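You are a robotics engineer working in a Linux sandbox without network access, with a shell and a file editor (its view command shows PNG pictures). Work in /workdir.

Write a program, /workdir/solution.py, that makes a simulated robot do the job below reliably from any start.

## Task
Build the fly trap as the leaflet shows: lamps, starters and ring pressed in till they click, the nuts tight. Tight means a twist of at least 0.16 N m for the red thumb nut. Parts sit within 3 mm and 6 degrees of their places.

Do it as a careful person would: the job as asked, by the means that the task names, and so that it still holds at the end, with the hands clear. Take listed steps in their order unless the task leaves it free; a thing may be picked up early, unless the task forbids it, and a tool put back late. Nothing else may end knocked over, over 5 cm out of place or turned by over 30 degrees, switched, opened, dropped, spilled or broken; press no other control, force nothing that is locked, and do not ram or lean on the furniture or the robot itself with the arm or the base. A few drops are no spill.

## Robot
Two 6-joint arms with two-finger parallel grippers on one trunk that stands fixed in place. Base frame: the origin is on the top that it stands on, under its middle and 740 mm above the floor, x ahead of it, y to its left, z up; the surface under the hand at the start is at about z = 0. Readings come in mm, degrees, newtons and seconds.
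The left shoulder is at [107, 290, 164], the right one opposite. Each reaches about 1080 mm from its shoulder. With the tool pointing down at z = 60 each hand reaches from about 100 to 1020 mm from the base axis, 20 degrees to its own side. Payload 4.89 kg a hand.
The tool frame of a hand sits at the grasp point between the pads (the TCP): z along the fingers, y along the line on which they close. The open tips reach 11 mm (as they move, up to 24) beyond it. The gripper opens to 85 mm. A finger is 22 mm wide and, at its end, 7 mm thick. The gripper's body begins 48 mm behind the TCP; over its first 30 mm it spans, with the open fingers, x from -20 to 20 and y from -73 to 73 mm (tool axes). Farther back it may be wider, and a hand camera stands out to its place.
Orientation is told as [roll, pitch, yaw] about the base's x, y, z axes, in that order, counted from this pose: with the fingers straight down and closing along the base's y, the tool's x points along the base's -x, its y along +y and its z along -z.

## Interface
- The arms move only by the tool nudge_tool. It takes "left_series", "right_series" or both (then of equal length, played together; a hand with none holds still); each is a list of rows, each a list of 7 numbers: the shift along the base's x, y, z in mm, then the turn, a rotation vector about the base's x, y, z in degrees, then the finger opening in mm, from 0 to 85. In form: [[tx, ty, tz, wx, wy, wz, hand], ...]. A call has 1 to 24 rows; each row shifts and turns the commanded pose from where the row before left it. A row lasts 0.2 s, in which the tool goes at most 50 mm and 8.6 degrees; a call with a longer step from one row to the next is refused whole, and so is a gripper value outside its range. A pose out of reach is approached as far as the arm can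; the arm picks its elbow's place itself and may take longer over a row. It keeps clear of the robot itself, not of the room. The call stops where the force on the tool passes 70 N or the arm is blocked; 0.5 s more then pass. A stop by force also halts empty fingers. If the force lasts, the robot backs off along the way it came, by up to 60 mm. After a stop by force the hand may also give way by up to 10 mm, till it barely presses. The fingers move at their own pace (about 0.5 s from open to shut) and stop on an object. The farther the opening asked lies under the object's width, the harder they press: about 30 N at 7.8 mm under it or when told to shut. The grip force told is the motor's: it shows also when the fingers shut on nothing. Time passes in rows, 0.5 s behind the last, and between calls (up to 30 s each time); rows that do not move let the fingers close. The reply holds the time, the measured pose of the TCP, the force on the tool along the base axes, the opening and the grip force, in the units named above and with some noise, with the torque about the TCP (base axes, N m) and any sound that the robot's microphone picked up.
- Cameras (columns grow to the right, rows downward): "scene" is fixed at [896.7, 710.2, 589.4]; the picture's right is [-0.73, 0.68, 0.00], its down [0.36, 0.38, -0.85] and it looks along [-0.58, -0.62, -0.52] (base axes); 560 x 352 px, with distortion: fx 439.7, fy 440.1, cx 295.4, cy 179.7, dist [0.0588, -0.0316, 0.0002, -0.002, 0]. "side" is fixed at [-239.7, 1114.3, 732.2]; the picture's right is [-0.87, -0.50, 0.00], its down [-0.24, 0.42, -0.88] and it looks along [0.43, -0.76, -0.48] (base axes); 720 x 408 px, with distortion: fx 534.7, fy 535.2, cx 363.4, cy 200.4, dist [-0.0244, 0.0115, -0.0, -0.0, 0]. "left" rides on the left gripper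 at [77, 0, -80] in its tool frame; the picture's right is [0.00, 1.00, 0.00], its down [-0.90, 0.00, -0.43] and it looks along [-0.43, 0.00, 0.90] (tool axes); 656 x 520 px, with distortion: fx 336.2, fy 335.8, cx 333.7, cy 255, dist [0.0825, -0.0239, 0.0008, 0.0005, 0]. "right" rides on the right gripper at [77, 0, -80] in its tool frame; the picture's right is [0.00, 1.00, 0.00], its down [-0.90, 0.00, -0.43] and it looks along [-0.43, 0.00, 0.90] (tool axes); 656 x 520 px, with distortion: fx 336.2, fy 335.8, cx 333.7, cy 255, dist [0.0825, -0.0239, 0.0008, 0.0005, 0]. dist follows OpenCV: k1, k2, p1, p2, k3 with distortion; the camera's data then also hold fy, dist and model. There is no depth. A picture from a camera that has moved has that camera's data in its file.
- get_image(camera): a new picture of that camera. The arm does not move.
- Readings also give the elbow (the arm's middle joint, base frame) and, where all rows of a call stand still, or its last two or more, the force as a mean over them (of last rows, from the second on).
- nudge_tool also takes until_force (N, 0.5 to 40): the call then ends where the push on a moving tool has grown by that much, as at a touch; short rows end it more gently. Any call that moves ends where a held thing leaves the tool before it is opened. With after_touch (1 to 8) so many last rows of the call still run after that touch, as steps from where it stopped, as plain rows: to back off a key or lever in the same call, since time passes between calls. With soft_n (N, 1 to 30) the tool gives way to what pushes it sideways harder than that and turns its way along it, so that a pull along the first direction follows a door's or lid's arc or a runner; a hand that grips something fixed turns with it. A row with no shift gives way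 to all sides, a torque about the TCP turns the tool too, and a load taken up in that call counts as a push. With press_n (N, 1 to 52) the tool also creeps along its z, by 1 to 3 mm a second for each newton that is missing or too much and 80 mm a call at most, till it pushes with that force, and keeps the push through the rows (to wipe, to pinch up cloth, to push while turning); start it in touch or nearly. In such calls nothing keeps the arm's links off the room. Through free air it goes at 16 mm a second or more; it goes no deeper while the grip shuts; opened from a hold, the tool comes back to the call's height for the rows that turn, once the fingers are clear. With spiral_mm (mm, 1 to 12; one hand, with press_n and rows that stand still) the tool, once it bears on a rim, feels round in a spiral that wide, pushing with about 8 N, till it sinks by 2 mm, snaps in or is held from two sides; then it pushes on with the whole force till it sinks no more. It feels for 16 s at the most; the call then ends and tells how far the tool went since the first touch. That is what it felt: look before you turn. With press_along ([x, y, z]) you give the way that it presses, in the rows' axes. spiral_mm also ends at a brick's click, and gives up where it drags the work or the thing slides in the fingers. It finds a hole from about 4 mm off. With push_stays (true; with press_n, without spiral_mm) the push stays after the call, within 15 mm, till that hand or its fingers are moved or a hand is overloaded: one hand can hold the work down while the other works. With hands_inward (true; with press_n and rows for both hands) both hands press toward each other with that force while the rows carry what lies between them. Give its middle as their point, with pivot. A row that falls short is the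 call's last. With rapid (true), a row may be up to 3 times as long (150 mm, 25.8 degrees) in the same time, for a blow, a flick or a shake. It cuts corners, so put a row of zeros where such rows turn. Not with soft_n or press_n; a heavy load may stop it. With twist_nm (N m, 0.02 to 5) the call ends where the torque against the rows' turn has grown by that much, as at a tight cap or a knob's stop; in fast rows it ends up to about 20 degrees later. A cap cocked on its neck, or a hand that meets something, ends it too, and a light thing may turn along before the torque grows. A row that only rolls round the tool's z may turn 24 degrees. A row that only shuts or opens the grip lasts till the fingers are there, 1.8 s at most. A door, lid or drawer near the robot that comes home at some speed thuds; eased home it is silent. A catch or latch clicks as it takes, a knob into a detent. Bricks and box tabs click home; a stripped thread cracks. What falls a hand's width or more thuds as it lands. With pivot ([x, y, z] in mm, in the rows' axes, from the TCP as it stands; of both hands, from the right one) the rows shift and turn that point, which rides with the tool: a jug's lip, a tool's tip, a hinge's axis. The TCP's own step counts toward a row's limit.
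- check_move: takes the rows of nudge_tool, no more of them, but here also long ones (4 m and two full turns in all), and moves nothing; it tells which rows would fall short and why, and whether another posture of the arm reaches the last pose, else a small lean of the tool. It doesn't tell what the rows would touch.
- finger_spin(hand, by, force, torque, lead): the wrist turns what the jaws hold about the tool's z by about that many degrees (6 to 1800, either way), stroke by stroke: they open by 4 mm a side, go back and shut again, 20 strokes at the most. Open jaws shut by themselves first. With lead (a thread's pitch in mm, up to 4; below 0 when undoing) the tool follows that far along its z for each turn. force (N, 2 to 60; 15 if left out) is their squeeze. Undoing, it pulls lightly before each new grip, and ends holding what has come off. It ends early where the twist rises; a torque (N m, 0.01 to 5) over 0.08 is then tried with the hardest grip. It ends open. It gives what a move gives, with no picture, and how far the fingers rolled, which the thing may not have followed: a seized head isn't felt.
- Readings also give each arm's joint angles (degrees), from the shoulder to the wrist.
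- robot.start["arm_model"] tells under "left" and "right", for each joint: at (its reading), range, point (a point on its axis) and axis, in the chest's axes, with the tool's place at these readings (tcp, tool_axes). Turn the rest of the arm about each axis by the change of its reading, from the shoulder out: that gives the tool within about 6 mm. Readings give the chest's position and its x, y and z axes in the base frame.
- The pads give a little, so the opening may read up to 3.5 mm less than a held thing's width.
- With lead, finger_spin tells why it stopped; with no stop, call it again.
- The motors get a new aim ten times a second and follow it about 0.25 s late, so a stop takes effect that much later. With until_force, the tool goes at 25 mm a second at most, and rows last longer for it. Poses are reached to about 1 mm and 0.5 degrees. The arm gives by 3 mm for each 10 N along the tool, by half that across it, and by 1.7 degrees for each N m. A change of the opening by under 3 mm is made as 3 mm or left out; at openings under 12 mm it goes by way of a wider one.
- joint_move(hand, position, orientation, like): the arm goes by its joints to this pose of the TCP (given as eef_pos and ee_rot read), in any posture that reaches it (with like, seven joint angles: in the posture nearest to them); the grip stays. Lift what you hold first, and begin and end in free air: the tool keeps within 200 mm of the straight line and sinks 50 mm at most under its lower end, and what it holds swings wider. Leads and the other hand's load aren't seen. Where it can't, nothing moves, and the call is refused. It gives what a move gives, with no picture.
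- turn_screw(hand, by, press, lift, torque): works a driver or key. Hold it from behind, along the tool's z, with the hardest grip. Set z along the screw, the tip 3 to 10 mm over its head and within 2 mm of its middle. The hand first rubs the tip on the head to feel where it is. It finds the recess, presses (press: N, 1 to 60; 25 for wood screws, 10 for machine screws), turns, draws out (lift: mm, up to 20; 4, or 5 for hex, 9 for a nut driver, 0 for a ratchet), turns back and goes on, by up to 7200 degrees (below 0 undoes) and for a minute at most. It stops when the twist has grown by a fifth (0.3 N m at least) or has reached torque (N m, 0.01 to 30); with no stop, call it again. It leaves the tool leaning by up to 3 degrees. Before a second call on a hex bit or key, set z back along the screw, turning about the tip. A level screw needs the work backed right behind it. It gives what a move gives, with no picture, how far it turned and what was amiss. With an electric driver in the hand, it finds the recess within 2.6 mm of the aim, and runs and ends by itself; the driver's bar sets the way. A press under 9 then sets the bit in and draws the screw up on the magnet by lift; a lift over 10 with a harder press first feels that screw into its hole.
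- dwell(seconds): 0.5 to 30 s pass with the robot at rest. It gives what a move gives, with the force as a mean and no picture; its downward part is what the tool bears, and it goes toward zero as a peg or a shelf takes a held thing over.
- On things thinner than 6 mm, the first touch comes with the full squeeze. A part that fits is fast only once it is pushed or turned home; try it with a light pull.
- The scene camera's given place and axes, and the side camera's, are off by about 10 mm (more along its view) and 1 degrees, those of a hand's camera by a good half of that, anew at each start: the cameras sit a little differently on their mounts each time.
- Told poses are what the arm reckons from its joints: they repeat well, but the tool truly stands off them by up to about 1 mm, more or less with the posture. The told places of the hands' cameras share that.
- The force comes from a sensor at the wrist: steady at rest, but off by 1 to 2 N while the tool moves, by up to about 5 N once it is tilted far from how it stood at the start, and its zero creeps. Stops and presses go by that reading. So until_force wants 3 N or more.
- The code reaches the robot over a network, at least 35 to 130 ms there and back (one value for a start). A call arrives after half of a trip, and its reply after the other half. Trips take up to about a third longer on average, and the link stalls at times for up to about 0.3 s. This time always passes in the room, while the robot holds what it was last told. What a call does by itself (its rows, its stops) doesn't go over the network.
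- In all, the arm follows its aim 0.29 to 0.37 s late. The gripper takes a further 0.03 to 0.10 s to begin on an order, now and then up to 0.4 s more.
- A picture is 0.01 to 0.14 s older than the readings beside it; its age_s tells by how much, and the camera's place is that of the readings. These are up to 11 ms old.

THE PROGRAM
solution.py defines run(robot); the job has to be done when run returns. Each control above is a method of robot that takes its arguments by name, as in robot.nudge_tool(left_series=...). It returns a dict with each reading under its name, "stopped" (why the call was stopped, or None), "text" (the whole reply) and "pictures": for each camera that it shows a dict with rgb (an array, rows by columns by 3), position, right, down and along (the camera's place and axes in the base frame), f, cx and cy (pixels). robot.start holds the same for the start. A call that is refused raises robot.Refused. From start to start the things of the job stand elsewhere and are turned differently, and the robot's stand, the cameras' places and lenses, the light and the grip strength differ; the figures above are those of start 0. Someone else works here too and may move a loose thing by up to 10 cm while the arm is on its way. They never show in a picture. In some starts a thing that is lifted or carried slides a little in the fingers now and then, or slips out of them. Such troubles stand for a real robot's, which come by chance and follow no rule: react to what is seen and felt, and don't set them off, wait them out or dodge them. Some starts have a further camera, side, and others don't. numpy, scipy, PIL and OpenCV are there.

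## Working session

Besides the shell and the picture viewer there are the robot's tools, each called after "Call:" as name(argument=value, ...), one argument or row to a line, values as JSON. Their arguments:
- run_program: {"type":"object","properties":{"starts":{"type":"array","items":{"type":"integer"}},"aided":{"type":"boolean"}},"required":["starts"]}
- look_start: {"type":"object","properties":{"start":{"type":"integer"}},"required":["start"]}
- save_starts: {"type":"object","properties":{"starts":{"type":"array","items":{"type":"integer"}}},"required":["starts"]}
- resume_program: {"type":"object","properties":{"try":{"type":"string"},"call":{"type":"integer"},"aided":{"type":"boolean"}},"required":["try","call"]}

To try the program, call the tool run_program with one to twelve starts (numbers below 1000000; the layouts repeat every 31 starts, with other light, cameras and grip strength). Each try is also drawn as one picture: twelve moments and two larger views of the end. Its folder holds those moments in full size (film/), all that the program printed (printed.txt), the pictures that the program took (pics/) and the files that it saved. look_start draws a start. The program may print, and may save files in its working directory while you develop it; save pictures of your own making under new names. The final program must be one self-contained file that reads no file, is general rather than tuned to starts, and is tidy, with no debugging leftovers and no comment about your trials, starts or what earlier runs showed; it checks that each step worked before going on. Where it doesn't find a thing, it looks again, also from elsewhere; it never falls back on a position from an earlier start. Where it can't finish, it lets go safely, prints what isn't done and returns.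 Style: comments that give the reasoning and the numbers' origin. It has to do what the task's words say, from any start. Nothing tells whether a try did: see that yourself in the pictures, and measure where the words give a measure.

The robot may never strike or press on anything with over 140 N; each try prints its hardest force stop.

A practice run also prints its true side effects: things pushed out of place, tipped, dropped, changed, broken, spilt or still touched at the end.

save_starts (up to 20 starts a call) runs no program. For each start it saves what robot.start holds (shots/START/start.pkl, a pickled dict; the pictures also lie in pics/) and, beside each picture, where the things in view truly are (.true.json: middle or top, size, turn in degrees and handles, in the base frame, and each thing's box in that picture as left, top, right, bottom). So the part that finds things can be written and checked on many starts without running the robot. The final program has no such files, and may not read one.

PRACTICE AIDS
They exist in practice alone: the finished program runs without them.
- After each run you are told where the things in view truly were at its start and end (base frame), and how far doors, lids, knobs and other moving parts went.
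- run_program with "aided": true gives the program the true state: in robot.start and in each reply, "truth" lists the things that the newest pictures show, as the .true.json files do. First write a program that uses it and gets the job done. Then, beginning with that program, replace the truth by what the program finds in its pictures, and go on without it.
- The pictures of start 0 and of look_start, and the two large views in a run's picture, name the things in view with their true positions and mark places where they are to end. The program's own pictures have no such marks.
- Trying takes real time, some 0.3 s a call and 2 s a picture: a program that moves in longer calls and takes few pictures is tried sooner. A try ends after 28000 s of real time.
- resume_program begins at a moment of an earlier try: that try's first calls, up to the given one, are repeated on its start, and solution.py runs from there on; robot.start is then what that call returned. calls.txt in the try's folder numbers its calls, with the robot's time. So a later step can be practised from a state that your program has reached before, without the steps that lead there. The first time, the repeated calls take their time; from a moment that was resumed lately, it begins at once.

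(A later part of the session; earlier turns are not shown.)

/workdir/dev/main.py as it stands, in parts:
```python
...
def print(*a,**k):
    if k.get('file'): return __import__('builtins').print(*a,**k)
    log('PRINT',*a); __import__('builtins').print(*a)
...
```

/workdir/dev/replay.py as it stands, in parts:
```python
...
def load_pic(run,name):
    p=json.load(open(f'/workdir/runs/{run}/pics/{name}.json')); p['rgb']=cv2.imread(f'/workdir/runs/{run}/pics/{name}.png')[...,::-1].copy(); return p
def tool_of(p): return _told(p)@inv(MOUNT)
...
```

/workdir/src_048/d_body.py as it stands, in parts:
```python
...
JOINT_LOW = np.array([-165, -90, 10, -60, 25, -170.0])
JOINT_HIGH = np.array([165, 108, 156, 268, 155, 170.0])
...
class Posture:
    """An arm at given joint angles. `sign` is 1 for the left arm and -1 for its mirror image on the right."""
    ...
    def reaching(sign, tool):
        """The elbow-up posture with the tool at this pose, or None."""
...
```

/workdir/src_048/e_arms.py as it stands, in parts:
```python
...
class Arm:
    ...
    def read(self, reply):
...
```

```bash
cd /workdir && cat src/l_seating.py && cat src/n_job.py
```

```text
# ----------------------------------------------------------------------------
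# Putting a part in its place
# ----------------------------------------------------------------------------
POST_FOOT = DECK - 4
ROOF_LEVEL = POST_FOOT + 112
PITCH = 1.0     # mm, of the M6 rods
PROUD = 4.5     # mm: the touch tells that a part is home; a look from afar, which errs by 2 mm, backs that up
TIGHT = 0.2     # N m: the 0.16 asked for, plus what the wrist's reading may be off


class Seat:
    """A part's place in the base's frame. It comes in against `away`, first meets the trap `entry` mm out,
    and slides freely until it `bears` that far out: on its seat, on a catch or on the thread."""

    def __init__(self, kind, pose, entry, away=Z, clicks=False):
        self.kind, self.pose, self.entry, self.away, self.clicks = kind, pose, entry, away, clicks
        self.bears = 7.0 if kind == "nut" else 1.4 if clicks else 0.1
        # A stop nearer than this is that bearing, as the reckoning errs by up to 2 mm. A plug that is half in can
        # only be on its catch; a nut may catch 2 mm over its thread, and a post on its pocket's rim, 4 mm out.
        self.through = entry / 2 if clicks else 8.4 if kind == "nut" else 2.5

    def out(self, distance):
        """The shift from the place to this far out. The tray rides in the middle of its 3 mm of headroom."""
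        return frame(self.away * distance + Z * (1.5 if self.kind == "tray" else 0))


# In the leaflet's order.
SEATS = ([Seat("tray", shift(-29.5, 0, 6), 80.5, away=-X)]
         + [Seat("lamp", shift(SOCKET_X, y, DECK - 10), 10, clicks=True) for y in (LAMP_Y, -LAMP_Y)]
         + [Seat("starter", shift(SOCKET_X, y, DECK - 8), 8, clicks=True) for y in (STARTER_Y, -STARTER_Y)]
         + [Seat("card", shift(SLOT_X, 0, DECK - 12), 12)]
         + [Seat("post", shift(x, y, POST_FOOT), ROD_TOP - POST_FOOT) for x, y in RODS]
         + [Seat("wide grille", shift(x, 0, DECK), ROOF_LEVEL - DECK) for x in (53, -53)]
         + [Seat("narrow grille", shift(0, y, DECK) @ turn(z=90), ROOF_LEVEL - DECK) for y in (93, -93)]
         + [Seat("roof", shift(z=ROOF_LEVEL), ROD_TOP - ROOF_LEVEL)]
         + [Seat("nut", shift(x, y, ROOF_LEVEL + 4), ROD_TOP - ROOF_LEVEL - 4) for x, y in RODS]
         + [Seat("ring", shift(z=ROOF_LEVEL + 24 - 13.8), 13.8, clicks=True)])


def ways_in(shop, arm, thing, seat, grip, opening):
    """The seat's pose in each of its alike turns that this grip can bring the part to, best first."""
    space, blinds = shop.space(arm, [thing], other_gives_way=True), shop.blinds([thing])
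    ways = []
    for place in (seat.pose @ alike for alike in turned_alike(seat.kind)):
        poses = [shop.base.pose @ seat.out(out) @ place for out in np.linspace(0, seat.entry + SLIP + 10, 6)]
        tools = [pose @ inv(grip) for pose in poses]
        gap = space.least_gap(arm.sign, tools, empty_hand(opening), 4)
        if gap > 1:
            hidden = blinds.hide((tools[-2] @ MOUNT)[:3, 3], thing.shape.boxes.at(poses[-2]).corners()).any(0).mean()
            roll = abs(Posture.reaching(arm.sign, tools[0]).joints[5])
            ways.append((3 * hidden + roll / 100 - gap / 2, len(ways), place))
    return [place for _, _, place in sorted(ways)]


def hover(shop, arm, seat):
    """Carries the part to outside its place; returns that place and whether the other arm watches."""
    thing = arm.held
    places = ways_in(shop, arm, thing, seat, arm.grip, arm.hold.opening)
    if not places:
        raise NoWay(f"the {thing.kind} can't be put in as it is held")
    place = places[0]

    def tool_at(out, lift=0.0):
        return shop.base.pose @ shift(z=lift) @ seat.out(out) @ place @ inv(arm.grip)

    # The first stop is far enough out for a part that has slid in the fingers on the way.
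    far = (seat.entry + 10, SLIP + 10) if thing.kind == "tray" else (seat.entry + SLIP + 10, 0)
    shop.travel(arm, tool_at(*far), then=[tool_at(0)])
    near = shop.base.pose @ seat.out(seat.entry + 4) @ place
    tools = [arm.tool, tool_at(seat.entry), tool_at(0)]
    if thing.kind == "nut":    # the hand is going to spin, and its camera with it
        tools += [frame(tools[-1][:3, 3]) @ turn(z=angle) @ DOWN for angle in range(0, 360, 45)]
    return place, post_watcher(shop, arm, thing.shape.boxes.at(near).corners(), tools)


def still_out(shop, arm, seat):
    """How far the held part has yet to go."""
    return (apply(inv(shop.base.pose), arm.held.pose[:3, 3]) - seat.pose[:3, 3]) @ seat.away


def advance(shop, arm, seat, to, force, pace):
    """Goes straight on from where the tool is until the part is `to` mm out; tells whether it met something."""
    way = shop.base.pose[:3, :3] @ seat.away * (to - still_out(shop, arm, seat))
    return still_out(shop, arm, seat) > to + 0.3 and arm.feel(frame(way) @ arm.aim, force, pace)


def tap_offsets(seat, count):
    """Sideways offsets that wind outward from nothing like a sunflower's seeds, to 2 mm at the 25th.
    A panel is tried across its slot with each end on its own; the roof is also turned a little."""
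    a, b = 0.4 * math.sqrt(count) * np.array([math.cos(2.4 * count), math.sin(2.4 * count)])
    third = 0.25 * math.sqrt(count) * math.sin(1.7 * count)
    reach = norm(SHAPES[seat.kind].boxes.halves[0, :2])
    if seat.kind == "tray":
        return shift(0, a, third / 2)
    if seat.kind == "card" or seat.kind.endswith("grille"):
        return shift(a, third) @ turn(z=math.degrees(0.7 * b / reach))
    return shift(a, b) @ turn(z=math.degrees(third / max(reach, 40)))


def slide_home(shop, arm, seat, place):
    """Slides the part in until it bears. Where it catches before that, it is lifted and tapped down a little to
    one side. Taps of under 4 N neither push the light trap about much nor turn a panel in the fingers."""
    middle, aside, deepest, misses = seat.pose, seat.pose, math.inf, 0
    while misses < 14:
        inside, free = still_out(shop, arm, seat) < seat.entry - 1.2, arm.force
        force = 3.5 + (min(misses, 3) + 6 * seat.clicks) * inside
        # A stop comes 0.3 s late, so the tool creeps wherever it may meet something.
        stages = [(seat.entry - 6, force, 0.7), (seat.bears + 7, force + 2, 4), (seat.bears - 5, force + 2, 1)]
        for to, limit, pace in stages if seat.entry > 16 else [(seat.bears - 5, force, 0.7)]:
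            if advance(shop, arm, seat, to, limit, pace):
                break
        caught = still_out(shop, arm, seat)
        if caught < seat.through:
            return
        if caught < deepest - 2:
            middle, deepest, misses = aside, caught, 0
        # A chamfer pushes the part toward the hole; under 1.5 N that is lost in the sensor's noise.
        push = shop.base.pose[:3, :3].T @ (arm.force - free)
        push -= seat.away * (push @ seat.away)
        if norm(push) > 1.5:
            middle = aside = frame(0.5 * unit(push)) @ aside
        else:
            aside = middle @ tap_offsets(seat, misses)
        misses += 1
        arm.glide(shop.base.pose @ seat.out(caught + 1.5) @ aside @ inv(seat.pose) @ place @ inv(arm.grip), 4)
    raise Trouble(f"the {seat.kind} does not go in")


def press_home(shop, arm, seat):
    """Tells whether the catch snapped, which takes 14 to 20 N. The arm gives by 1 mm for each 3 N, so it aims
    well past the place."""
    for force in (24, 32, 40):
        if "snap" not in arm.sounds:
            advance(shop, arm, seat, -4 - force / 2.5, force, 1)
    return "snap" in arm.sounds


def let_go(arm, back=50.0):
    arm.held = None
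    arm.open_to(arm.hold.opening)
    arm.glide(backed(arm.tool, back), 10)


def take_again(shop, arm, thing):
    """Grips a part that stands in its seat, squarely from above."""
    hold = min(holds_from_above(thing.kind), key=lambda hold: 200 * hold.cost + effort(arm.tool, hold.tool(thing)))
    arm.asked = hold.opening
    shop.travel(arm, hold.tool(thing, 45))
    grasp(arm, thing, hold)


def tighten(shop, arm):
    """Spins a nut that sits on its rod down the six turns to the roof. Tells whether it is tight: the wrist has met
    the twist, and another try from a fresh grip has gained nothing."""
    nut = arm.held
    if angle_between(arm.tool[:3, 2], -Z) > 3:    # the wrist only spins about its own axis
        let_go(arm)
        nut.pose = frame(nut.pose[:3, 3]) @ turn(z=heading(arm.tool[:3, 1]))
        take_again(shop, arm, nut)
    arm.held = None
    for _ in range(6):
        reply = arm.call("finger_spin", hand=arm.name, by=1800, lead=PITCH, force=15, torque=TIGHT)
        arm.aim, why = arm.tool, reply["stopped"] or ""
        if why and "twist" not in why:
            return False
        if why and reply["fingers rolled"] < 20:
            # A last pull for a margin; on the smooth nut the pads slip at little more than this.
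            arm.call("finger_spin", hand=arm.name, by=30, lead=PITCH, force=30, torque=1.5 * TIGHT)
            arm.aim = arm.tool
            return True
    return False


def look_at_seat(shop, arm, thing, seat, place, watched):
    """How far out of its place the part stands, now that the hand has left it. In doubt, other sides are tried."""
    def further_looks():
        corners = thing.shape.boxes.at(place).corners()
        outer_end = apply(shop.base.pose, corners[np.argsort(corners @ seat.away)[-4:]].mean(0))
        for azimuth in (30, -120, 150, -60):
            shot = close_look(shop, [outer_end], [azimuth, azimuth + 30], (35, 20), (280, 350), [thing])
            if shot:
                place_trap(shop, shot)
                yield [shot]

    # The card leans in its slot by up to 3 degrees.
    stances = [frame(seat.away * out) @ place for out in (0, 4, 8)]
    stances += [place @ turn(y=lean) for lean in (2.5, -2.5) if seat.kind == "card"]
    for shots in itertools.chain([sight(shop, arm, watched)], further_looks()):
        best, best_share = None, 0.45
        for stance in stances:
            thing.pose = shop.base.pose @ stance
            fit = fit_resting(thing, shots, shop.blinds([thing]).grown(-0.3), sigma=(2, 2, 2, 1.5, 1.5, 3))
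            off = step_between(place, inv(shop.base.pose) @ thing.pose)
            in_line = norm(np.cross(off[:3], seat.away)) < 3 and norm(off[3:]) < 6    # as the task has it
            if in_line and fit.share > best_share and fit.count >= 12:
                best, best_share = off[:3] @ seat.away, fit.share + 0.1
        thing.pose = shop.base.pose @ frame(seat.away * (best or 0.0)) @ place
        if best is not None:
            return best
    raise Gone(thing, "does not sit in its place")


def put_in(shop, arm, seat):
    """Brings the held part home, lets go and checks it. One that still stands proud is gripped again."""
    thing = arm.held
    place, watched = hover(shop, arm, seat)
    arm.sounds = ""
    for attempt in range(3):
        try:
            if attempt:
                take_again(shop, arm, thing)
            else:
                line_up(shop, arm, seat.out(seat.entry + (10 if thing.kind == "tray" else 4)) @ place, watched)
            slide_home(shop, arm, seat, place)
            fast = tighten(shop, arm) if seat.kind == "nut" else not seat.clicks or press_home(shop, arm, seat)
        except Gone as gone:
            if gone.thing is not thing:
                raise
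            fast = False    # it slipped, and may well have dropped into its place
        let_go(arm)
        if look_at_seat(shop, arm, thing, seat, place, watched and not attempt) < PROUD and fast:
            thing.pose, thing.support = shop.base.pose @ place, shop.base
            shop.built[seat] = thing
            return
    raise Lost(f"the {seat.kind} does not go home")
# ----------------------------------------------------------------------------
# The job
# ----------------------------------------------------------------------------
TRIES = 12


def label_up(shop, starter):
    """A starter's outline is the same either way up; its top end is the one with the white print."""
    for end, outward in ((36, 1), (0, -1)):
        facing = heading(-outward * starter.pose[:3, 2])
        spots = np.vstack([circle(radius, end, count=round(10 * radius)) for radius in np.arange(0.5, 8, 0.5)])
        shot = close_look(shop, apply(starter.pose, spots[::40]), [facing, facing + 25, facing - 25], (50, 40, 30),
                          (190, 240, 300), [starter])
        if shot:
            if not look_again(shop, starter, shot):
                raise Gone(starter, "is not where it was")
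            colours = shot.colours(shot.project(apply(starter.pose, spots))[None])[0]
            # Red over green is about 0.4 on the bare green, and 0.75 on the print.
            paleness = colours[:, 0] / np.maximum(colours[:, 1], 0.02)
            if (np.percentile(paleness, 97) - np.median(paleness) > 0.12) != (end > 0):
                starter.pose = starter.rested = starter.pose @ shift(z=36) @ turn(y=180)
            return
    raise NoWay("neither end of the starter can be seen")


def how_to_take(shop, thing, seat):
    """The holds and the test that picking needs: a standing part goes straight in, a lying one changes hands,
    and one on its head is tipped over first."""
    if is_upright(thing):
        return (lambda part: holds_from_above(part.kind),
                lambda arm, hold: ways_in(shop, arm, thing, seat, inv(hold.pose), hold.opening))

    def can_be_tipped(arm, hold):
        return any(ways_down(shop, arm, thing, tipped_spots(shop, thing, hold), inv(hold.pose), hold.opening))

    def can_be_passed(arm, hold):
        plan = plan_handover(shop, arm, thing, inv(hold.pose), hold.width)
        return plan and ways_in(shop, arm.other, thing, seat, inv(plan[1].pose), plan[1].opening)

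    return (holds_for_carrying, can_be_tipped) if is_upturned(thing.pose) else (holds_for_passing, can_be_passed)


def take(shop, seat):
    """Picks up a part for this seat and returns the arm. If none can be taken as it lies, one is moved first."""
    parts = sorted(loose(shop, seat.kind), key=lambda part: len(part.tried) // 2)
    if not parts:    # the search for it starts at the base, which hides most
        shop.things.append(Thing(seat.kind, shop.base.pose))
        raise Gone(shop.things[-1], "has not been seen yet")
    for thing in parts:
        try:
            if thing.kind == "starter":
                label_up(shop, thing)
            return pick(shop, thing, *how_to_take(shop, thing, seat))
        except NoWay:
            continue

    def can_be_taken():
        holds_for, suits = how_to_take(shop, parts[0], seat)
        easy = [hold for hold in holds_for(parts[0]) if hold.cost < 1.5 or is_upturned(parts[0].pose)]
        return any(plan_pick(shop, parts[0], easy, suits))

    move_aside(shop, parts[0], LANE.at(shop.base.pose), can_be_taken)
    raise Trouble(f"the {seat.kind} had to be moved first")


def make_room(shop):
    """Moves what lies in the tray's way, and the last parts where the finished trap would shut them in."""
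    lane, trap = LANE.at(shop.base.pose), TRAP.at(shop.base.pose)
    for thing in loose(shop):
        shop.unseen = trap
        shut_in = thing.kind in ("nut", "ring") and thing.boxes().gap(trap) < 40 and not within_grasp(shop, thing)
        shop.unseen = Boxes()
        if shut_in or (thing.kind in (*SMALL_PARTS, "block") and thing.boxes().gap(lane) < 1):
            move_aside(shop, thing, lane + trap.grown(20))


def holder(shop):
    return next((arm for arm in shop.arms if arm.held), None)


def can_go_in(shop, arm, seat):
    """Whether to go on with the part as it is held. One from a rack wouldn't stand on the table anyway;
    the others get a fresh grip when half of the tries are spent."""
    if arm.held.kind != seat.kind or not arm.hold.for_fitting:
        return False
    return bool(arm.held.support or (shop.setbacks != TRIES // 2
                                     and ways_in(shop, arm, arm.held, seat, arm.grip, arm.hold.opening)))


def build_in(shop, seat):
    """Takes the step up from whatever state an earlier try left."""
    arm = holder(shop)
    if arm and not can_go_in(shop, arm, seat):
        thing = arm.held
        if not lay_aside(shop, arm):
            raise Gone(thing, "may have toppled")
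        arm = None
    if not arm:
        if seat.kind == "tray":
            make_room(shop)
        arm = take(shop, seat)
    if is_upturned(arm.held.rested):
        thing = arm.held
        set_down(shop, arm, tipped_spots(shop, thing, arm.hold))
        raise Gone(thing, "lay on its head and has been tipped over")
    if not arm.hold.for_fitting:
        arm = hand_over(shop, arm)
    put_in(shop, arm, seat)


def put_back(shop, block, home):
    """The wooden block is no part of the trap, so it ends where it stood, or as near as the tray's handle lets it."""
    arm = holder(shop)
    if not arm and norm(block.pose[:2, 3] - home[:2, 3]) < 30:
        return
    alike = [home @ turn(z=angle) for angle in range(0, 360, 90)]
    home = min(alike, key=lambda pose: norm(rotation_between(pose, block.pose)))
    spots = list(itertools.islice(spots_near(shop, block, home, 4, Boxes(), cell=5), 60))
    set_down(shop, arm or pick_to_carry(shop, block, spots[:20]), spots)


def draw_back(shop, arm, seat):
    """After a trouble: out of the seat and off whatever the hand is close to, gently, so that it can travel again."""
    if arm.held and arm.held.kind == seat.kind:
        out = still_out(shop, arm, seat)
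        line = apply(shop.base.pose, seat.pose[:3, 3] + out * seat.away)
        if out < seat.entry + 12 and norm(arm.held.pose[:3, 3] - line) < 15:
            arm.feel(frame(shop.base.pose[:3, :3] @ seat.away * (seat.entry + 15 - out)) @ arm.aim, 6, 4)
    for _ in range(3):
        space, body = shop.space(arm), arm.travelling_body()
        if space.gap(arm.posture, body) > 3:
            return
        ways = [backed(arm.tool, 25), shift(z=25) @ arm.tool, shift(y=25) @ arm.tool]    # the last leads off the wall
        arm.feel(max(ways, key=lambda way: space.gap(Posture.reaching(arm.sign, way), body)), 10, 4)


def is_missing(shop, thing):
    """Whether a built-in part's place can be seen, and is empty."""
    shot = close_look(shop, thing.boxes().corners(), (0, 180, 40, -40), (40, 25), (260, 340), [thing])
    if not shot:
        return False
    place_trap(shop, shot)
    fit = fit_resting(Thing(thing.kind, thing.pose), [shot], shop.blinds([thing]).grown(-0.3), sigma=(1,) * 6)
    return fit.count >= 12 and fit.share < 0.45


def mend(shop):
    """After a pop, each part that had clicked in is looked at, and one that has come out is built in again."""
    missing = [seat for seat, thing in shop.built.items() if seat.clicks and is_missing(shop, thing)]
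    for arm in shop.arms:
        arm.heard_pop = False
    for seat in missing:
        shop.built.pop(seat).support = None
    for seat in missing:
        insist(shop, seat, build_in, seat)


def insist(shop, seat, step, *arguments):
    """Runs a step until it works. After a trouble the hands draw back, and what has strayed is looked for."""
    strayed = None
    for shop.setbacks in range(TRIES + 1):
        try:
            for arm in shop.arms * bool(shop.setbacks):
                draw_back(shop, arm, seat)
            if shop.setbacks == TRIES:
                break
            if strayed:
                find_again(shop, strayed)
                strayed = None
            if any(arm.heard_pop for arm in shop.arms):
                mend(shop)
            return step(shop, *arguments)
        except Trouble as trouble:
            print(f"{seat.kind}: {trouble}")
            strayed = trouble.thing if isinstance(trouble, Gone) else strayed
    raise Lost(f"the {seat.kind} did not go in within {TRIES} tries")


def clear_hands(shop):
    """Sets down what a hand still holds and lifts both arms out of the way."""
    for arm in shop.arms:
        try:
            if arm.held:
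                lay_aside(shop, arm)
            shop.park(arm)
        except Trouble as trouble:
            print(f"the {arm.name} hand could not be cleared: {trouble}")


def run(robot):
    shop = Workshop(robot)
    try:
        try:
            survey(shop)
        except Trouble as trouble:    # something may have been moved meanwhile
            print(f"survey: {trouble}")
            survey(shop)
        homes = [(block, block.pose) for block in loose(shop, "block")]
        for seat in SEATS:
            insist(shop, seat, build_in, seat)
            for block, home in homes * (seat.kind == "tray"):
                insist(shop, seat, put_back, block, home)
        print("The fly trap is built.")
    except (Trouble, Lost) as trouble:
        print(f"Stopped: {trouble}. Not done: {', '.join(seat.kind for seat in SEATS if seat not in shop.built)}.")
    finally:
        clear_hands(shop)
```

```bash
cd /workdir && cat > tmp/t35.py <<'E'
exec(open('dev/replay.py').read())
print(JOINT_LOW, JOINT_HIGH)
JOINT_LOW-=30; JOINT_HIGH+=30
for n in ('410_right','423_right','437_right','460_right','475_right'):
    t=tool_of(load_pic('048_start29',n)); p=Posture.reaching(-1,t); print(n,t[:3,3],t[:3,2],p and p.joints)
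E
timeout 100 python tmp/t35.py; cat src/k_watching.py; cat dev/replay.py | head -60; ls runs/048_start29 | head; tail -30 runs/048_start29/calls.txt | cut -c1-250
```

```text
[-165.  -90.   10.  -60.   25. -170.] [165. 108. 156. 268. 155. 170.]
410_right [300.92 -52.22 321.91] [ 0.    0.7  -0.71] [ 13.89 -28.46 128.31 113.33  46.95  19.5 ]
423_right [ 368.95 -212.91  123.2 ] [-0. -0. -1.] [ 12.76 -10.82 134.29 123.44  90.07 -76.29]
437_right [ 368.34 -215.56  127.51] [-0.    0.02 -1.  ] [ 11.35 -11.98 134.42 122.43  88.64 -78.18]
460_right [ 506.16 -147.06  187.31] [-0.64 -0.   -0.77] [  12.74   26.76   79.09   66.84   81.96 -170.05]
475_right [ 506.16 -147.06  187.31] [-0.64 -0.   -0.77] [  12.74   26.76   79.09   66.84   81.96 -170.05]
# ----------------------------------------------------------------------------
# Lining a held part up with its place. A hand's own camera judges depth poorly, so the idle arm looks on from
# the side. Each camera sees the part and the trap in one picture, which cancels the arms' own errors.
# ----------------------------------------------------------------------------
def post_watcher(shop, arm, points, tools):
    """Brings the idle arm to where it sees these points from the side, clear of the working arm at all these
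    tool poses; tells whether it got there. The best view is along the fingers' closing line, across the way
    in which a part can slide, but a nut would be hidden behind a finger from there. The black ring only shows
    from high up, against the roof. After a setback, another side gets its turn."""
    watcher, target = arm.other, np.mean(points, axis=0)
    along = heading(arm.tool[:3, 1])
    best_aside = (65 if arm.held.kind == "nut" else 0) + (0, 0, 30, 50)[shop.setbacks % 4]
    tilts = (45, 35) if arm.held.kind == "ring" else (65, 55, 45, 35)
    postures = [Posture.reaching(arm.sign, tool) for tool in tools]
    spaces = [Space(shop.boxes(), posture, arm.body(arm.hold.opening)) for posture in postures if posture]
    blinds = shop.blinds([arm.held]).grown(-0.5) + empty_hand(arm.opening).at(arm.tool) + arm.posture.boxes()
    options = []
    for azimuth, tilt, distance in itertools.product(range(0, 360, 15), tilts, (230, 280, 340, 420)):
        eye = eye_on(target, azimuth, tilt, distance)
        hidden = blinds.hide(eye[:3, 3], points).any(0).mean()
        aside = abs(wrap(azimuth - along, 180))
        cost = 8 * hidden + ((aside - best_aside) / 35) ** 2 + (65 - tilt) / 20 + distance / 70
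        options += [(cost + dip / 60, len(options), eye @ turn(x=dip)) for dip in (0, 18)]
    tries = 0
    for _, _, eye in sorted(options, key=lambda option: option[:2]):
        posture = Posture.reaching(watcher.sign, watcher.tool_for_eye(eye))
        if all(space.gap(posture, empty_hand(85), 18) > TRAVEL_GAP for space in spaces):
            watcher.asked = 85.0
            if shop.go(watcher, posture):
                return True
            tries += 1
            if tries > 4:
                break
    return False


def fit_trap(shop, shot, reach=4.0):
    """The trap's pose as this shot has it. Posts and roof, once built in, help to tie the base down."""
    marks = [shop.base] + [thing for thing in shop.load_of(shop.base) if thing.kind in ("post", "roof")]
    pivot, seen = shop.base.middle(), inv(shot.eye)
    jobs = [(shot, mark.shape, lambda v, pose=mark.pose: seen @ moved_about(pivot, v) @ pose,
             (shot.robot.grown(1.5) + shop.blinds([mark]).grown(-0.3)).at(seen)) for mark in marks]
    sweep = {0: (reach, reach / 8), 1: (reach, reach / 8), 5: (reach / 4, reach / 16)}
    fit = Fit(jobs, (reach, reach, 1.0, 0.2, 0.2, reach / 4), sweep)
    fit.moved = moved_about(pivot, fit.values)
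    return fit


def place_trap(shop, shot):
    """The trap stands loose and shifts a little under the work, so each look corrects its pose."""
    fit = fit_trap(shop, shot)
    if fit.share > 0.5 and fit.count > 40:
        shop.moved(shop.base, fit.moved)
    return fit


def link_by_load(shop, arm, own, watcher):
    """The roof hides the trap from its own hand's camera. Then the part ties the watcher's shot to that hand,
    and the watcher alone places the trap."""
    measure_grip(shop, arm, [own])
    seen = Thing(arm.held.kind, arm.held.pose)
    if fit_resting(seen, [watcher], shop.blinds([arm.held]), 3, 0, (2, 2, 2, 0.1, 0.1, 0.2)).share > 0.6:
        watcher.eye = arm.held.pose @ inv(seen.pose) @ watcher.eye
        place_trap(shop, watcher)


def sight(shop, arm, watched):
    """Shots from the working hand and the watcher, brought into one frame by what both show of the trap."""
    shots = [arm.look()] + ([arm.other.look()] if watched else [])
    fits = [place_trap(shop, shots[0])]
    for shot in shots[1:]:
        if arm.held and fits[0].count <= 40:
            link_by_load(shop, arm, *shots)
        fits.append(fit_trap(shop, shot))
        if fits[-1].share > 0.5:
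            shot.eye = inv(fits[-1].moved) @ shot.eye
    if max((fit.share for fit in fits if fit.count > 100), default=1.0) < 0.35:
        raise Gone(shop.base, "is not where it was")
    return shots


def line_up(shop, arm, place, watched):
    """Measures the part in the hand and moves it to `place` on the base, until a look finds little to correct.
    The ring is measured from afar only: close up, its black plug merges with the black hole."""
    for _ in range(4):
        measure_grip(shop, arm, sight(shop, arm, watched))
        goal = shop.base.pose @ place @ inv(arm.grip)
        off = effort(arm.tool, goal)
        if arm.feel(goal, 7, 5):
            raise Trouble(f"the {arm.held.kind} met something on its way in")
        if off < 7 or arm.held.kind == "ring":
            return
exec(open('/workdir/dev/dv.py').read())
def load_pic(run,name):
    p=json.load(open(f'/workdir/runs/{run}/pics/{name}.json')); p['rgb']=cv2.imread(f'/workdir/runs/{run}/pics/{name}.png')[...,::-1].copy(); return p
def tool_of(p): return _told(p)@inv(MOUNT)
def replay_survey(run,count=24):
    """Survey on the recorded pictures of a tidy run."""
    global view
    names=sorted(os.path.basename(f)[:-4] for f in glob.glob(f'/workdir/runs/{run}/pics/*.png') if '000_' not in f)[:count]
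    pics=[(n.split('_')[1],load_pic(run,n),n) for n in names]
    reply=pickle.load(open('/workdir/runs/046_start49/state_before0.pkl','rb'))['reply']
    shop=Workshop(Fake(reply)); shop.shots=[]
    def fake_view(shop,arm,eye):
        want=arm.tool_for_eye(eye)
        for side,p,n in pics:
            tool=tool_of(p)
            if side==arm.name and effort(tool,want)<30:
                s=Shot(p,tool@MOUNT@displaced(arm.camera_fix),tool,85.); s.arm=arm; s.n=n
                s.robot=Posture.reaching(arm.sign,tool).boxes()[:5]+(finger_boxes(85)+hand_boxes(85)[:-1]).at(tool)+arm.other.posture.boxes()[:1]
                shop.shots.append(s); return s
    keep=view; view=fake_view; g=Arm.glide; Arm.glide=lambda *a:None
    try: survey(shop)
    finally: view=keep; Arm.glide=g
    return shop
def dump(shop,run):
    os.makedirs(f'/workdir/runs/{run}',exist_ok=True)
    st=dict(n=0,reply=shop.left.robot.start,wall=shop.wall,things=[dict(kind=t.kind,pose=t.pose,rested=t.rested,support=shop.things.index(t.support) if t.support in shop.things else None) for t in shop.things],
        arms=[dict(fix=a.camera_fix,asked=85.,grip=None,held=None,hold=None) for a in shop.arms])
    pickle.dump(st,open(f'/workdir/runs/{run}/state_before0.pkl','wb'))
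calls.txt
film
film.png
pics
printed.txt
solution.py
state_before0.pkl
463 763.2 s check_move
464 764.1 s nudge_tool
465 766.9 s check_move
466 767.9 s nudge_tool
467 770.6 s check_move
468 771.5 s nudge_tool
469 774.3 s check_move
470 775.2 s nudge_tool
471 778.0 s check_move
472 779.0 s nudge_tool
473 781.7 s check_move
474 782.6 s nudge_tool
475 785.2 s check_move
476 786.1 s nudge_tool
477 788.7 s check_move
478 789.7 s nudge_tool
479 792.3 s check_move
480 793.2 s nudge_tool
481 795.9 s check_move
482 796.9 s nudge_tool
483 799.6 s check_move
484 800.5 s nudge_tool
485 802.0 s check_move
486 805.1 s nudge_tool
487 806.7 s nudge_tool
488 810.3 s nudge_tool
489 811.5 s nudge_tool
490 813.2 s nudge_tool
491 813.3 s check_move
492 815.7 s nudge_tool
```

```bash
cd /workdir && cat src/m_clearing.py; cat tmp/t24.py; cat runs/048_start27/printed.txt | head -30; grep -n "reaching" src/*.py | cut -c1-170
```

```text
# ----------------------------------------------------------------------------
# Making room, and finding what has strayed
# ----------------------------------------------------------------------------
# What the tray and the fingers on its handle sweep in front of the base.
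LANE = Boxes.spanning((-166, -70, -50, 50, 0, 30), (-205, -166, -32, 32, 0, 30))
# The room that the finished trap takes.
TRAP = Boxes.spanning((-72, 72, -112, 112, 0, 180))
# Around the arms' feet and the mast's, where few holds are in reach.
FEET = Boxes.spanning((-100, 190, 290, 550, 0, 50), (-100, 190, -550, -290, 0, 50), (-100, 110, -110, 110, 0, 50))
SMALL_PARTS = ("lamp", "starter", "nut", "ring")


def loose(shop, kind=None):
    """The things that aren't built in, or those of one kind."""
    return [thing for thing in shop.things if shop.base not in (thing, thing.support) and kind in (None, thing.kind)]


def spots_near(shop, thing, pose, room, reserved, yaws=(0,), cell=20):
    """Poses on the table around this one, nearest first, where the thing has so much room on all sides."""
    taken = sum((other.boxes() for other in shop.standing([thing])), MAST + reserved)
    columns = np.vstack([arm.posture.balls(0, 1) for arm in shop.arms])
    middle = apply(pose @ inv(thing.pose), thing.middle())
    steps, border = cell * np.arange(-15, 16), 60 + room
    for dx, dy in sorted(itertools.product(steps, steps), key=lambda step: math.hypot(*step)):
        if 60 < middle[0] + dx < TABLE_FAR - border and 80 < middle[1] + dy - shop.wall < TABLE_WIDTH - border:
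            for yaw in yaws:
                spot = moved_about(middle, (dx, dy, 0, 0, 0, yaw)) @ pose
                boxes = thing.shape.boxes.at(spot)
                if boxes.gap(taken, room + 1) >= room and boxes.gap_to_balls(columns) >= room:
                    yield spot


def ways_down(shop, arm, thing, spots, grip, opening):
    """(spot, tool poses over it, on it and away) for each of these spots that the hand has room at."""
    space, hand = shop.space(arm, [thing], other_gives_way=True, top=-5.0), empty_hand(opening)
    for spot in spots:
        tool = spot @ inv(grip)
        way = [shift(z=42 if thing.support else 30) @ tool, tool, backed(tool, STAND_OFF)]
        if all(space.gap(Posture.reaching(arm.sign, pose), hand, 4) > 2 for pose in way):
            yield spot, way


def pick_to_carry(shop, thing, spots):
    return pick(shop, thing, holds_for_carrying,
                lambda arm, hold: any(ways_down(shop, arm, thing, spots, inv(hold.pose), hold.opening)))


def set_down(shop, arm, spots):
    """Sets the held thing down on the first of these spots that the hand can get to."""
    thing = arm.held
    for spot, way in ways_down(shop, arm, thing, spots, arm.grip, arm.hold.opening):
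        try:
            shop.travel(arm, way[0], then=way[1:])
        except NoWay:
            continue
        arm.glide(shift(z=18) @ way[1], 8)
        arm.feel(shift(z=-3) @ way[1], 4, 1.5)
        let_go(arm)
        thing.pose, thing.rested, thing.support = spot, spot, thing.support if spot is thing.rested else None
        return
    raise NoWay(f"there is no spot to set the {thing.kind} down")


def tipped_spots(shop, thing, hold):
    """Spots for an upturned part, turned about the closing line so that the hand comes to lean the other way.
    A quarter turn lays a round part on its side; 120 degrees take the tray over its far edge and past its balance."""
    leaning = np.cross(Z, (thing.rested @ hold.pose)[:3, 2])
    if norm(leaning) < 0.3:
        return []
    angle = 120 if thing.kind == "tray" else 90
    pose = moved_about(thing.rested[:3, 3], (0, 0, 0, *(angle * unit(leaning)))) @ thing.rested
    pose = shift(z=-thing.shape.boxes.at(pose).corners()[:, 2].min()) @ pose
    return itertools.islice(spots_near(shop, thing, pose, 50, FEET, (0, 60, -60, 120, -120, 180), 45), 0, 300, 5)


def lay_aside(shop, arm):
    """Sets down what the hand holds, as it rested before or else just as it hangs. Tells whether it will stay so."""
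    thing, lane = arm.held, LANE.at(shop.base.pose)
    try:
        set_down(shop, arm, [thing.rested] if thing.support else spots_near(shop, thing, thing.rested, 20, lane))
        return True
    except NoWay:
        hanging = shift(z=-thing.boxes().corners()[:, 2].min()) @ thing.pose
        set_down(shop, arm, itertools.islice(spots_near(shop, thing, hanging, 50, lane + FEET), 0, 400, 10))
        return False


def within_grasp(shop, thing, move=np.zeros(3)):
    """Whether a hand could get hold of the thing after this shift."""
    start, thing.pose = thing.pose, frame(move) @ thing.pose
    possible = any(plan_pick(shop, thing, holds_for_carrying(thing), lambda arm, hold: True))
    thing.pose = start
    return possible


def ways_out(shop, thing, reserved):
    """Straight shifts along the table that bring a thing into the open, best first."""
    others = sum((other.boxes() for other in shop.standing([thing])), MAST)
    others += Boxes.spanning((-900, 1500, -1200, shop.wall, 0, 1500))
    columns, middle = np.vstack([arm.posture.balls(0, 1) for arm in shop.arms]), thing.middle()

    def room(move):
        boxes = thing.boxes().at(frame(move))
        return min(boxes.gap(others, 60), boxes.gap_to_balls(columns) / 2)

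    moves = [turn(z=angle)[:3, 0] * length for angle in range(0, 360, 15) for length in (40, 80, 120)]
    moves = [move for move in moves if TABLE_NEAR + 90 < middle[0] + move[0] < TABLE_FAR - 60
             and middle[1] + move[1] < shop.wall + TABLE_WIDTH - 80
             and min(room(part * move) for part in (0.25, 0.5, 0.75, 1)) > min(room(0 * move), 3) - 0.5]
    moves.sort(key=lambda move: norm(move) / 8 - min(room(move), 2 * thing.boxes().at(frame(move)).gap(reserved)))
    return [move for move in moves if within_grasp(shop, thing, move)] or moves


def behind(thing, along):
    """Tool poses with the shut fingers, which are 14 mm thick, low on the table and 4 mm behind the thing."""
    middle = thing.middle() * [1, 1, 0] + 7 * Z
    spot = middle + along * (((thing.boxes().corners() - middle) @ along).min() - 18)
    return [hold.pose for hold in holds_around(spot, Z, along, 0, 9, LEANS, plays=[0], room=7)]


def on_top(thing, along):
    """Tool poses with the shut fingertips on the thing, or in the ring's eye, which they just fit."""
    spot = np.r_[thing.middle()[:2], thing.boxes().corners()[:, 2].max()]
    if thing.kind == "ring":
        spot = apply(thing.pose, (0, 0, 33)) + 3 * Z
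    return [hold.pose for lean, angle in itertools.product(LEANS[:5], (0, 90, 45, -45))
            for hold in holds_around(spot, Z, apply(turn(z=angle), along), 0, 0, [lean], plays=[0])]


def slide_out(shop, thing, reserved):
    """Slides a thing that leaves the fingers no room into the open. They push it from behind, or where they don't
    fit there, press on it and draw it along."""
    def doubt(contacts, move):
        # Drawn crosswise, the fingertips just ride over a round part. What was tried before comes last.
        round_on_top = contacts is on_top and thing.kind != "ring" and not is_upright(thing)
        crosswise = round_on_top and abs(unit(move) @ thing.pose[:3, 2]) < 0.8
        return crosswise + 2 * sum(used is contacts and along @ unit(move) > 0.8 for used, along in thing.slid)

    spaces = {arm: shop.space(arm, [thing], other_gives_way=True, top=-5.0) for arm in shop.arms}
    arms = sorted(shop.arms, key=lambda arm: -arm.sign * thing.middle()[1])
    options = itertools.product((behind, on_top), ways_out(shop, thing, reserved), arms)
    for contacts, move, arm in sorted(options, key=lambda option: doubt(*option[:2])):
        for start in contacts(thing, unit(move)):
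            end = frame(move + 8 * unit(move)) @ start
            way = [start, frame(move / 2) @ start, end, backed(end, STAND_OFF), backed(start, STAND_OFF)]
            if all(foot_room(pose, 0) > 92 and spaces[arm].gap(Posture.reaching(arm.sign, pose), empty_hand(0), 4) > 2
                   for pose in way):
                arm.asked = 0.0
                try:
                    shop.travel(arm, way[-1], then=way[:-1])
                except NoWay:
                    break
                thing.slid.append((contacts, unit(move)))
                arm.glide(backed(start, 20))
                if contacts is on_top:
                    arm.feel(shift(z=-8) @ start, 4, 1.5)
                    arm.follow([[arm.aim, frame(move) @ arm.aim]], 4, press_n=5, press_along=[0, 0, -1])
                elif not arm.feel(start, 6, 4):
                    arm.feel(end, 8, 4)
                thing.rested, thing.pose = thing.pose, frame((arm.tool - start)[:3, 3] * [1, 1, 0]) @ thing.pose
                arm.glide(frame(-5 * unit(move)) @ backed(arm.tool, STAND_OFF), 10)
                return
    raise NoWay(f"the {thing.kind} can't be got out from where it lies")


def hemmed_in_by(shop, thing):
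    """A small part that can be taken, and that alone keeps the fingers off this one; or None."""
    for other in loose(shop):
        if other is not thing and other.kind in SMALL_PARTS and other.boxes().gap(thing.boxes()) < 30:
            shop.things.remove(other)
            freed = within_grasp(shop, thing)
            shop.things.append(other)
            if freed and within_grasp(shop, other) and not within_grasp(shop, thing):
                return other
    return None


def move_aside(shop, thing, reserved, will_do=lambda: True):
    """Brings a thing to a free spot outside what is reserved, such that `will_do` holds with it lying there."""
    def does(spot):
        thing.pose = spot
        return will_do()

    start, yaws = thing.pose, (0,) if thing.kind == "block" else (0, 60, -60, 120, -120, 180)
    roomy = list(itertools.islice(spots_near(shop, thing, start, 35, reserved + FEET, yaws, 45), 1, 600, 5))
    spots = list(itertools.islice(filter(does, roomy), 18)) or roomy
    thing.pose = start
    try:
        arm = pick_to_carry(shop, thing, spots)
    except NoWay:
        neighbour = hemmed_in_by(shop, thing)
        if neighbour:
            move_aside(shop, neighbour, reserved + thing.boxes().grown(50))
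        else:
            slide_out(shop, thing, reserved)
            find_again(shop, thing)
        return
    set_down(shop, arm, itertools.chain(spots, roomy, spots_near(shop, thing, start, 20, reserved)))


def relocate(shop, thing, shots, area):
    """Finds a thing anew in these shots, and moves its load along; tells whether it turned up somewhere else."""
    known = [other for other in shop.things if thing not in (other, other.support)]
    for found in find(thing.kind, 1, shots, known, area):
        alike = [found.pose] + [found.pose @ turn(z=180)] * thing.kind.endswith("board")
        pose = min(alike, key=lambda pose: effort(pose, thing.pose))
        if effort(pose, thing.pose) > 4:
            shop.moved(thing, pose @ inv(thing.pose))
            thing.support = None
            return True
    return False


def find_again(shop, thing):
    """Looks for a thing that has moved: first around where it was last known, then all over the table.
    It may have dropped back to where it was picked up, or have gone along with its rack."""
    x, y = thing.middle()[:2]
    nearby = (close_look(shop, [(x, y, 60)], [azimuth, azimuth + 45, azimuth - 45], (10, 25), (380, 460),
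                         [thing, thing.support, *shop.load_of(thing.support or thing)])
              for azimuth in np.roll((0, 90, -90), shop.setbacks - 1))
    shots, thing.pose = [], thing.rested
    for shot in filter(None, itertools.chain(nearby, (view(shop, arm, eye) for arm, eye in lookouts(shop)))):
        shots.append(shot)
        area = (x - 200, x + 200, y - 200, y + 200) if len(shots) < 3 else shop.table()
        if (any(relocate(shop, sought, shots, area) for sought in (thing.support, thing) if sought)
                or look_again(shop, thing, shot, 0.7)):
            return
    raise Lost(f"the {thing.kind} is nowhere to be seen")
exec(open("/workdir/dev/rand.py").read().split("\nif __name__")[0])
import collections
ST=collections.Counter()
_fw=find_way; _ex=explore; USED={}
def explore(is_free,starts,ends):
    r=_ex(is_free,starts,ends)
    USED['r']=None if not r else (bool(is_free(r[0])),bool(is_free(r[-1])),sum(bool(is_free(s)) for s in starts)>0,sum(bool(is_free(s)) for s in ends)>0)
    return r
def find_way(space,start,end,body):
    USED.clear(); r=_fw(space,start,end,body); g=space.gap(start,body),space.gap(end,body)
    who=[f.name for f in traceback.extract_stack() if f.name in('approach','hover','hand_over','set_down','view','post_watcher','park','take_again','slide_out')][-1]
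    b=lambda x:'<-6' if x<-6 else '<1' if x<1 else '<4' if x<4 else '<14' if x<14 else 'free'
    if g[0]<4 or g[1]<4 or USED: ST[(who,b(g[0]),b(g[1]),'rrt '+str(USED['r']) if USED else 'plain',bool(r))]+=1
    ST['all']+=1
    return r
for a in sys.argv[1:]:
    r=dry(layout(int(a)) if a.isdigit() else offline(a,'before0'))
    _print(a,r[:3],[n for n in r[3] if not n.startswith("moved") and "moved first" not in n])
for k,v in sorted(ST.items(),key=str): _print(k,v)
lamp: the lamp is not where it was
lamp: the fingers did not close on the lamp
lamp: the lamp slipped out of the fingers
starter: the left arm did not arrive (out of reach)
starter: the starter can't be got out from where it lies
starter: the starter can't be got out from where it lies
starter: the starter can't be got out from where it lies
starter: the starter can't be got out from where it lies
starter: the starter can't be got out from where it lies
starter: the starter can't be got out from where it lies
starter: the starter can't be got out from where it lies
starter: the starter can't be got out from where it lies
starter: the starter can't be got out from where it lies
starter: the starter can't be got out from where it lies
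starter: the starter can't be got out from where it lies
Stopped: the starter did not go in within 12 tries. Not done: starter, card, post, post, post, post, wide grille, wide grille, narrow grille, narrow grille, roof, nut, nut, nut, nut, ring.
src/d_body.py:85:    def reaching(sign, tool):
src/f_paths.py:37:            posture = Posture.reaching(sign, pose)
src/f_paths.py:58:        higher = Posture.reaching(posture.sign, shift(z=lift) @ posture.tool)
src/f_paths.py:119:        posture = Posture.reaching(start.sign, Posture(start.sign, joints).tool)
src/f_paths.py:124:        steps = (Posture.reaching(posture.sign, tool) for tool in tools)
src/f_paths.py:135:        rest = first and find_way(space, Posture.reaching(start.sign, first[-1]), end, body)
src/f_paths.py:252:        postures = [Posture.reaching(arm.sign, pose) for pose in (tool, *then)]
src/h_survey.py:18:    if shop.space(arm, other_gives_way=True).gap(Posture.reaching(arm.sign, tool), arm.body(85)) < TRAVEL_GAP:
src/j_picking.py:34:            posture = Posture.reaching(arm.sign, tool)
src/j_picking.py:47:            postures = [Posture.reaching(arm.sign, pose) for pose in way]
src/j_picking.py:172:            given = Posture.reaching(giver.sign, tool)
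src/j_picking.py:174:            taken = Posture.reaching(taker.sign, way[0])
src/j_picking.py:175:            if not (given and taken and Posture.reaching(giver.sign, backed(tool, STAND_OFF))):
src/j_picking.py:239:    if not shop.go(taker, Posture.reaching(taker.sign, hold.tool(thing, STAND_OFF))):
src/k_watching.py:14:    postures = [Posture.reaching(arm.sign, tool) for tool in tools]
src/k_watching.py:26:        posture = Posture.reaching(watcher.sign, watcher.tool_for_eye(eye))
src/l_seating.py:50:            roll = abs(Posture.reaching(arm.sign, tools[0]).joints[5])
src/m_clearing.py:39:        if all(space.gap(Posture.reaching(arm.sign, pose), hand, 4) > 2 for pose in way):
src/m_clearing.py:146:            if all(foot_room(pose, 0) > 92 and spaces[arm].gap(Posture.reaching(arm.sign, pose), empty_hand(0), 4) > 2
src/n_job.py:134:        arm.feel(max(ways, key=lambda way: space.gap(Posture.reaching(arm.sign, way), body)), 10, 4)
```

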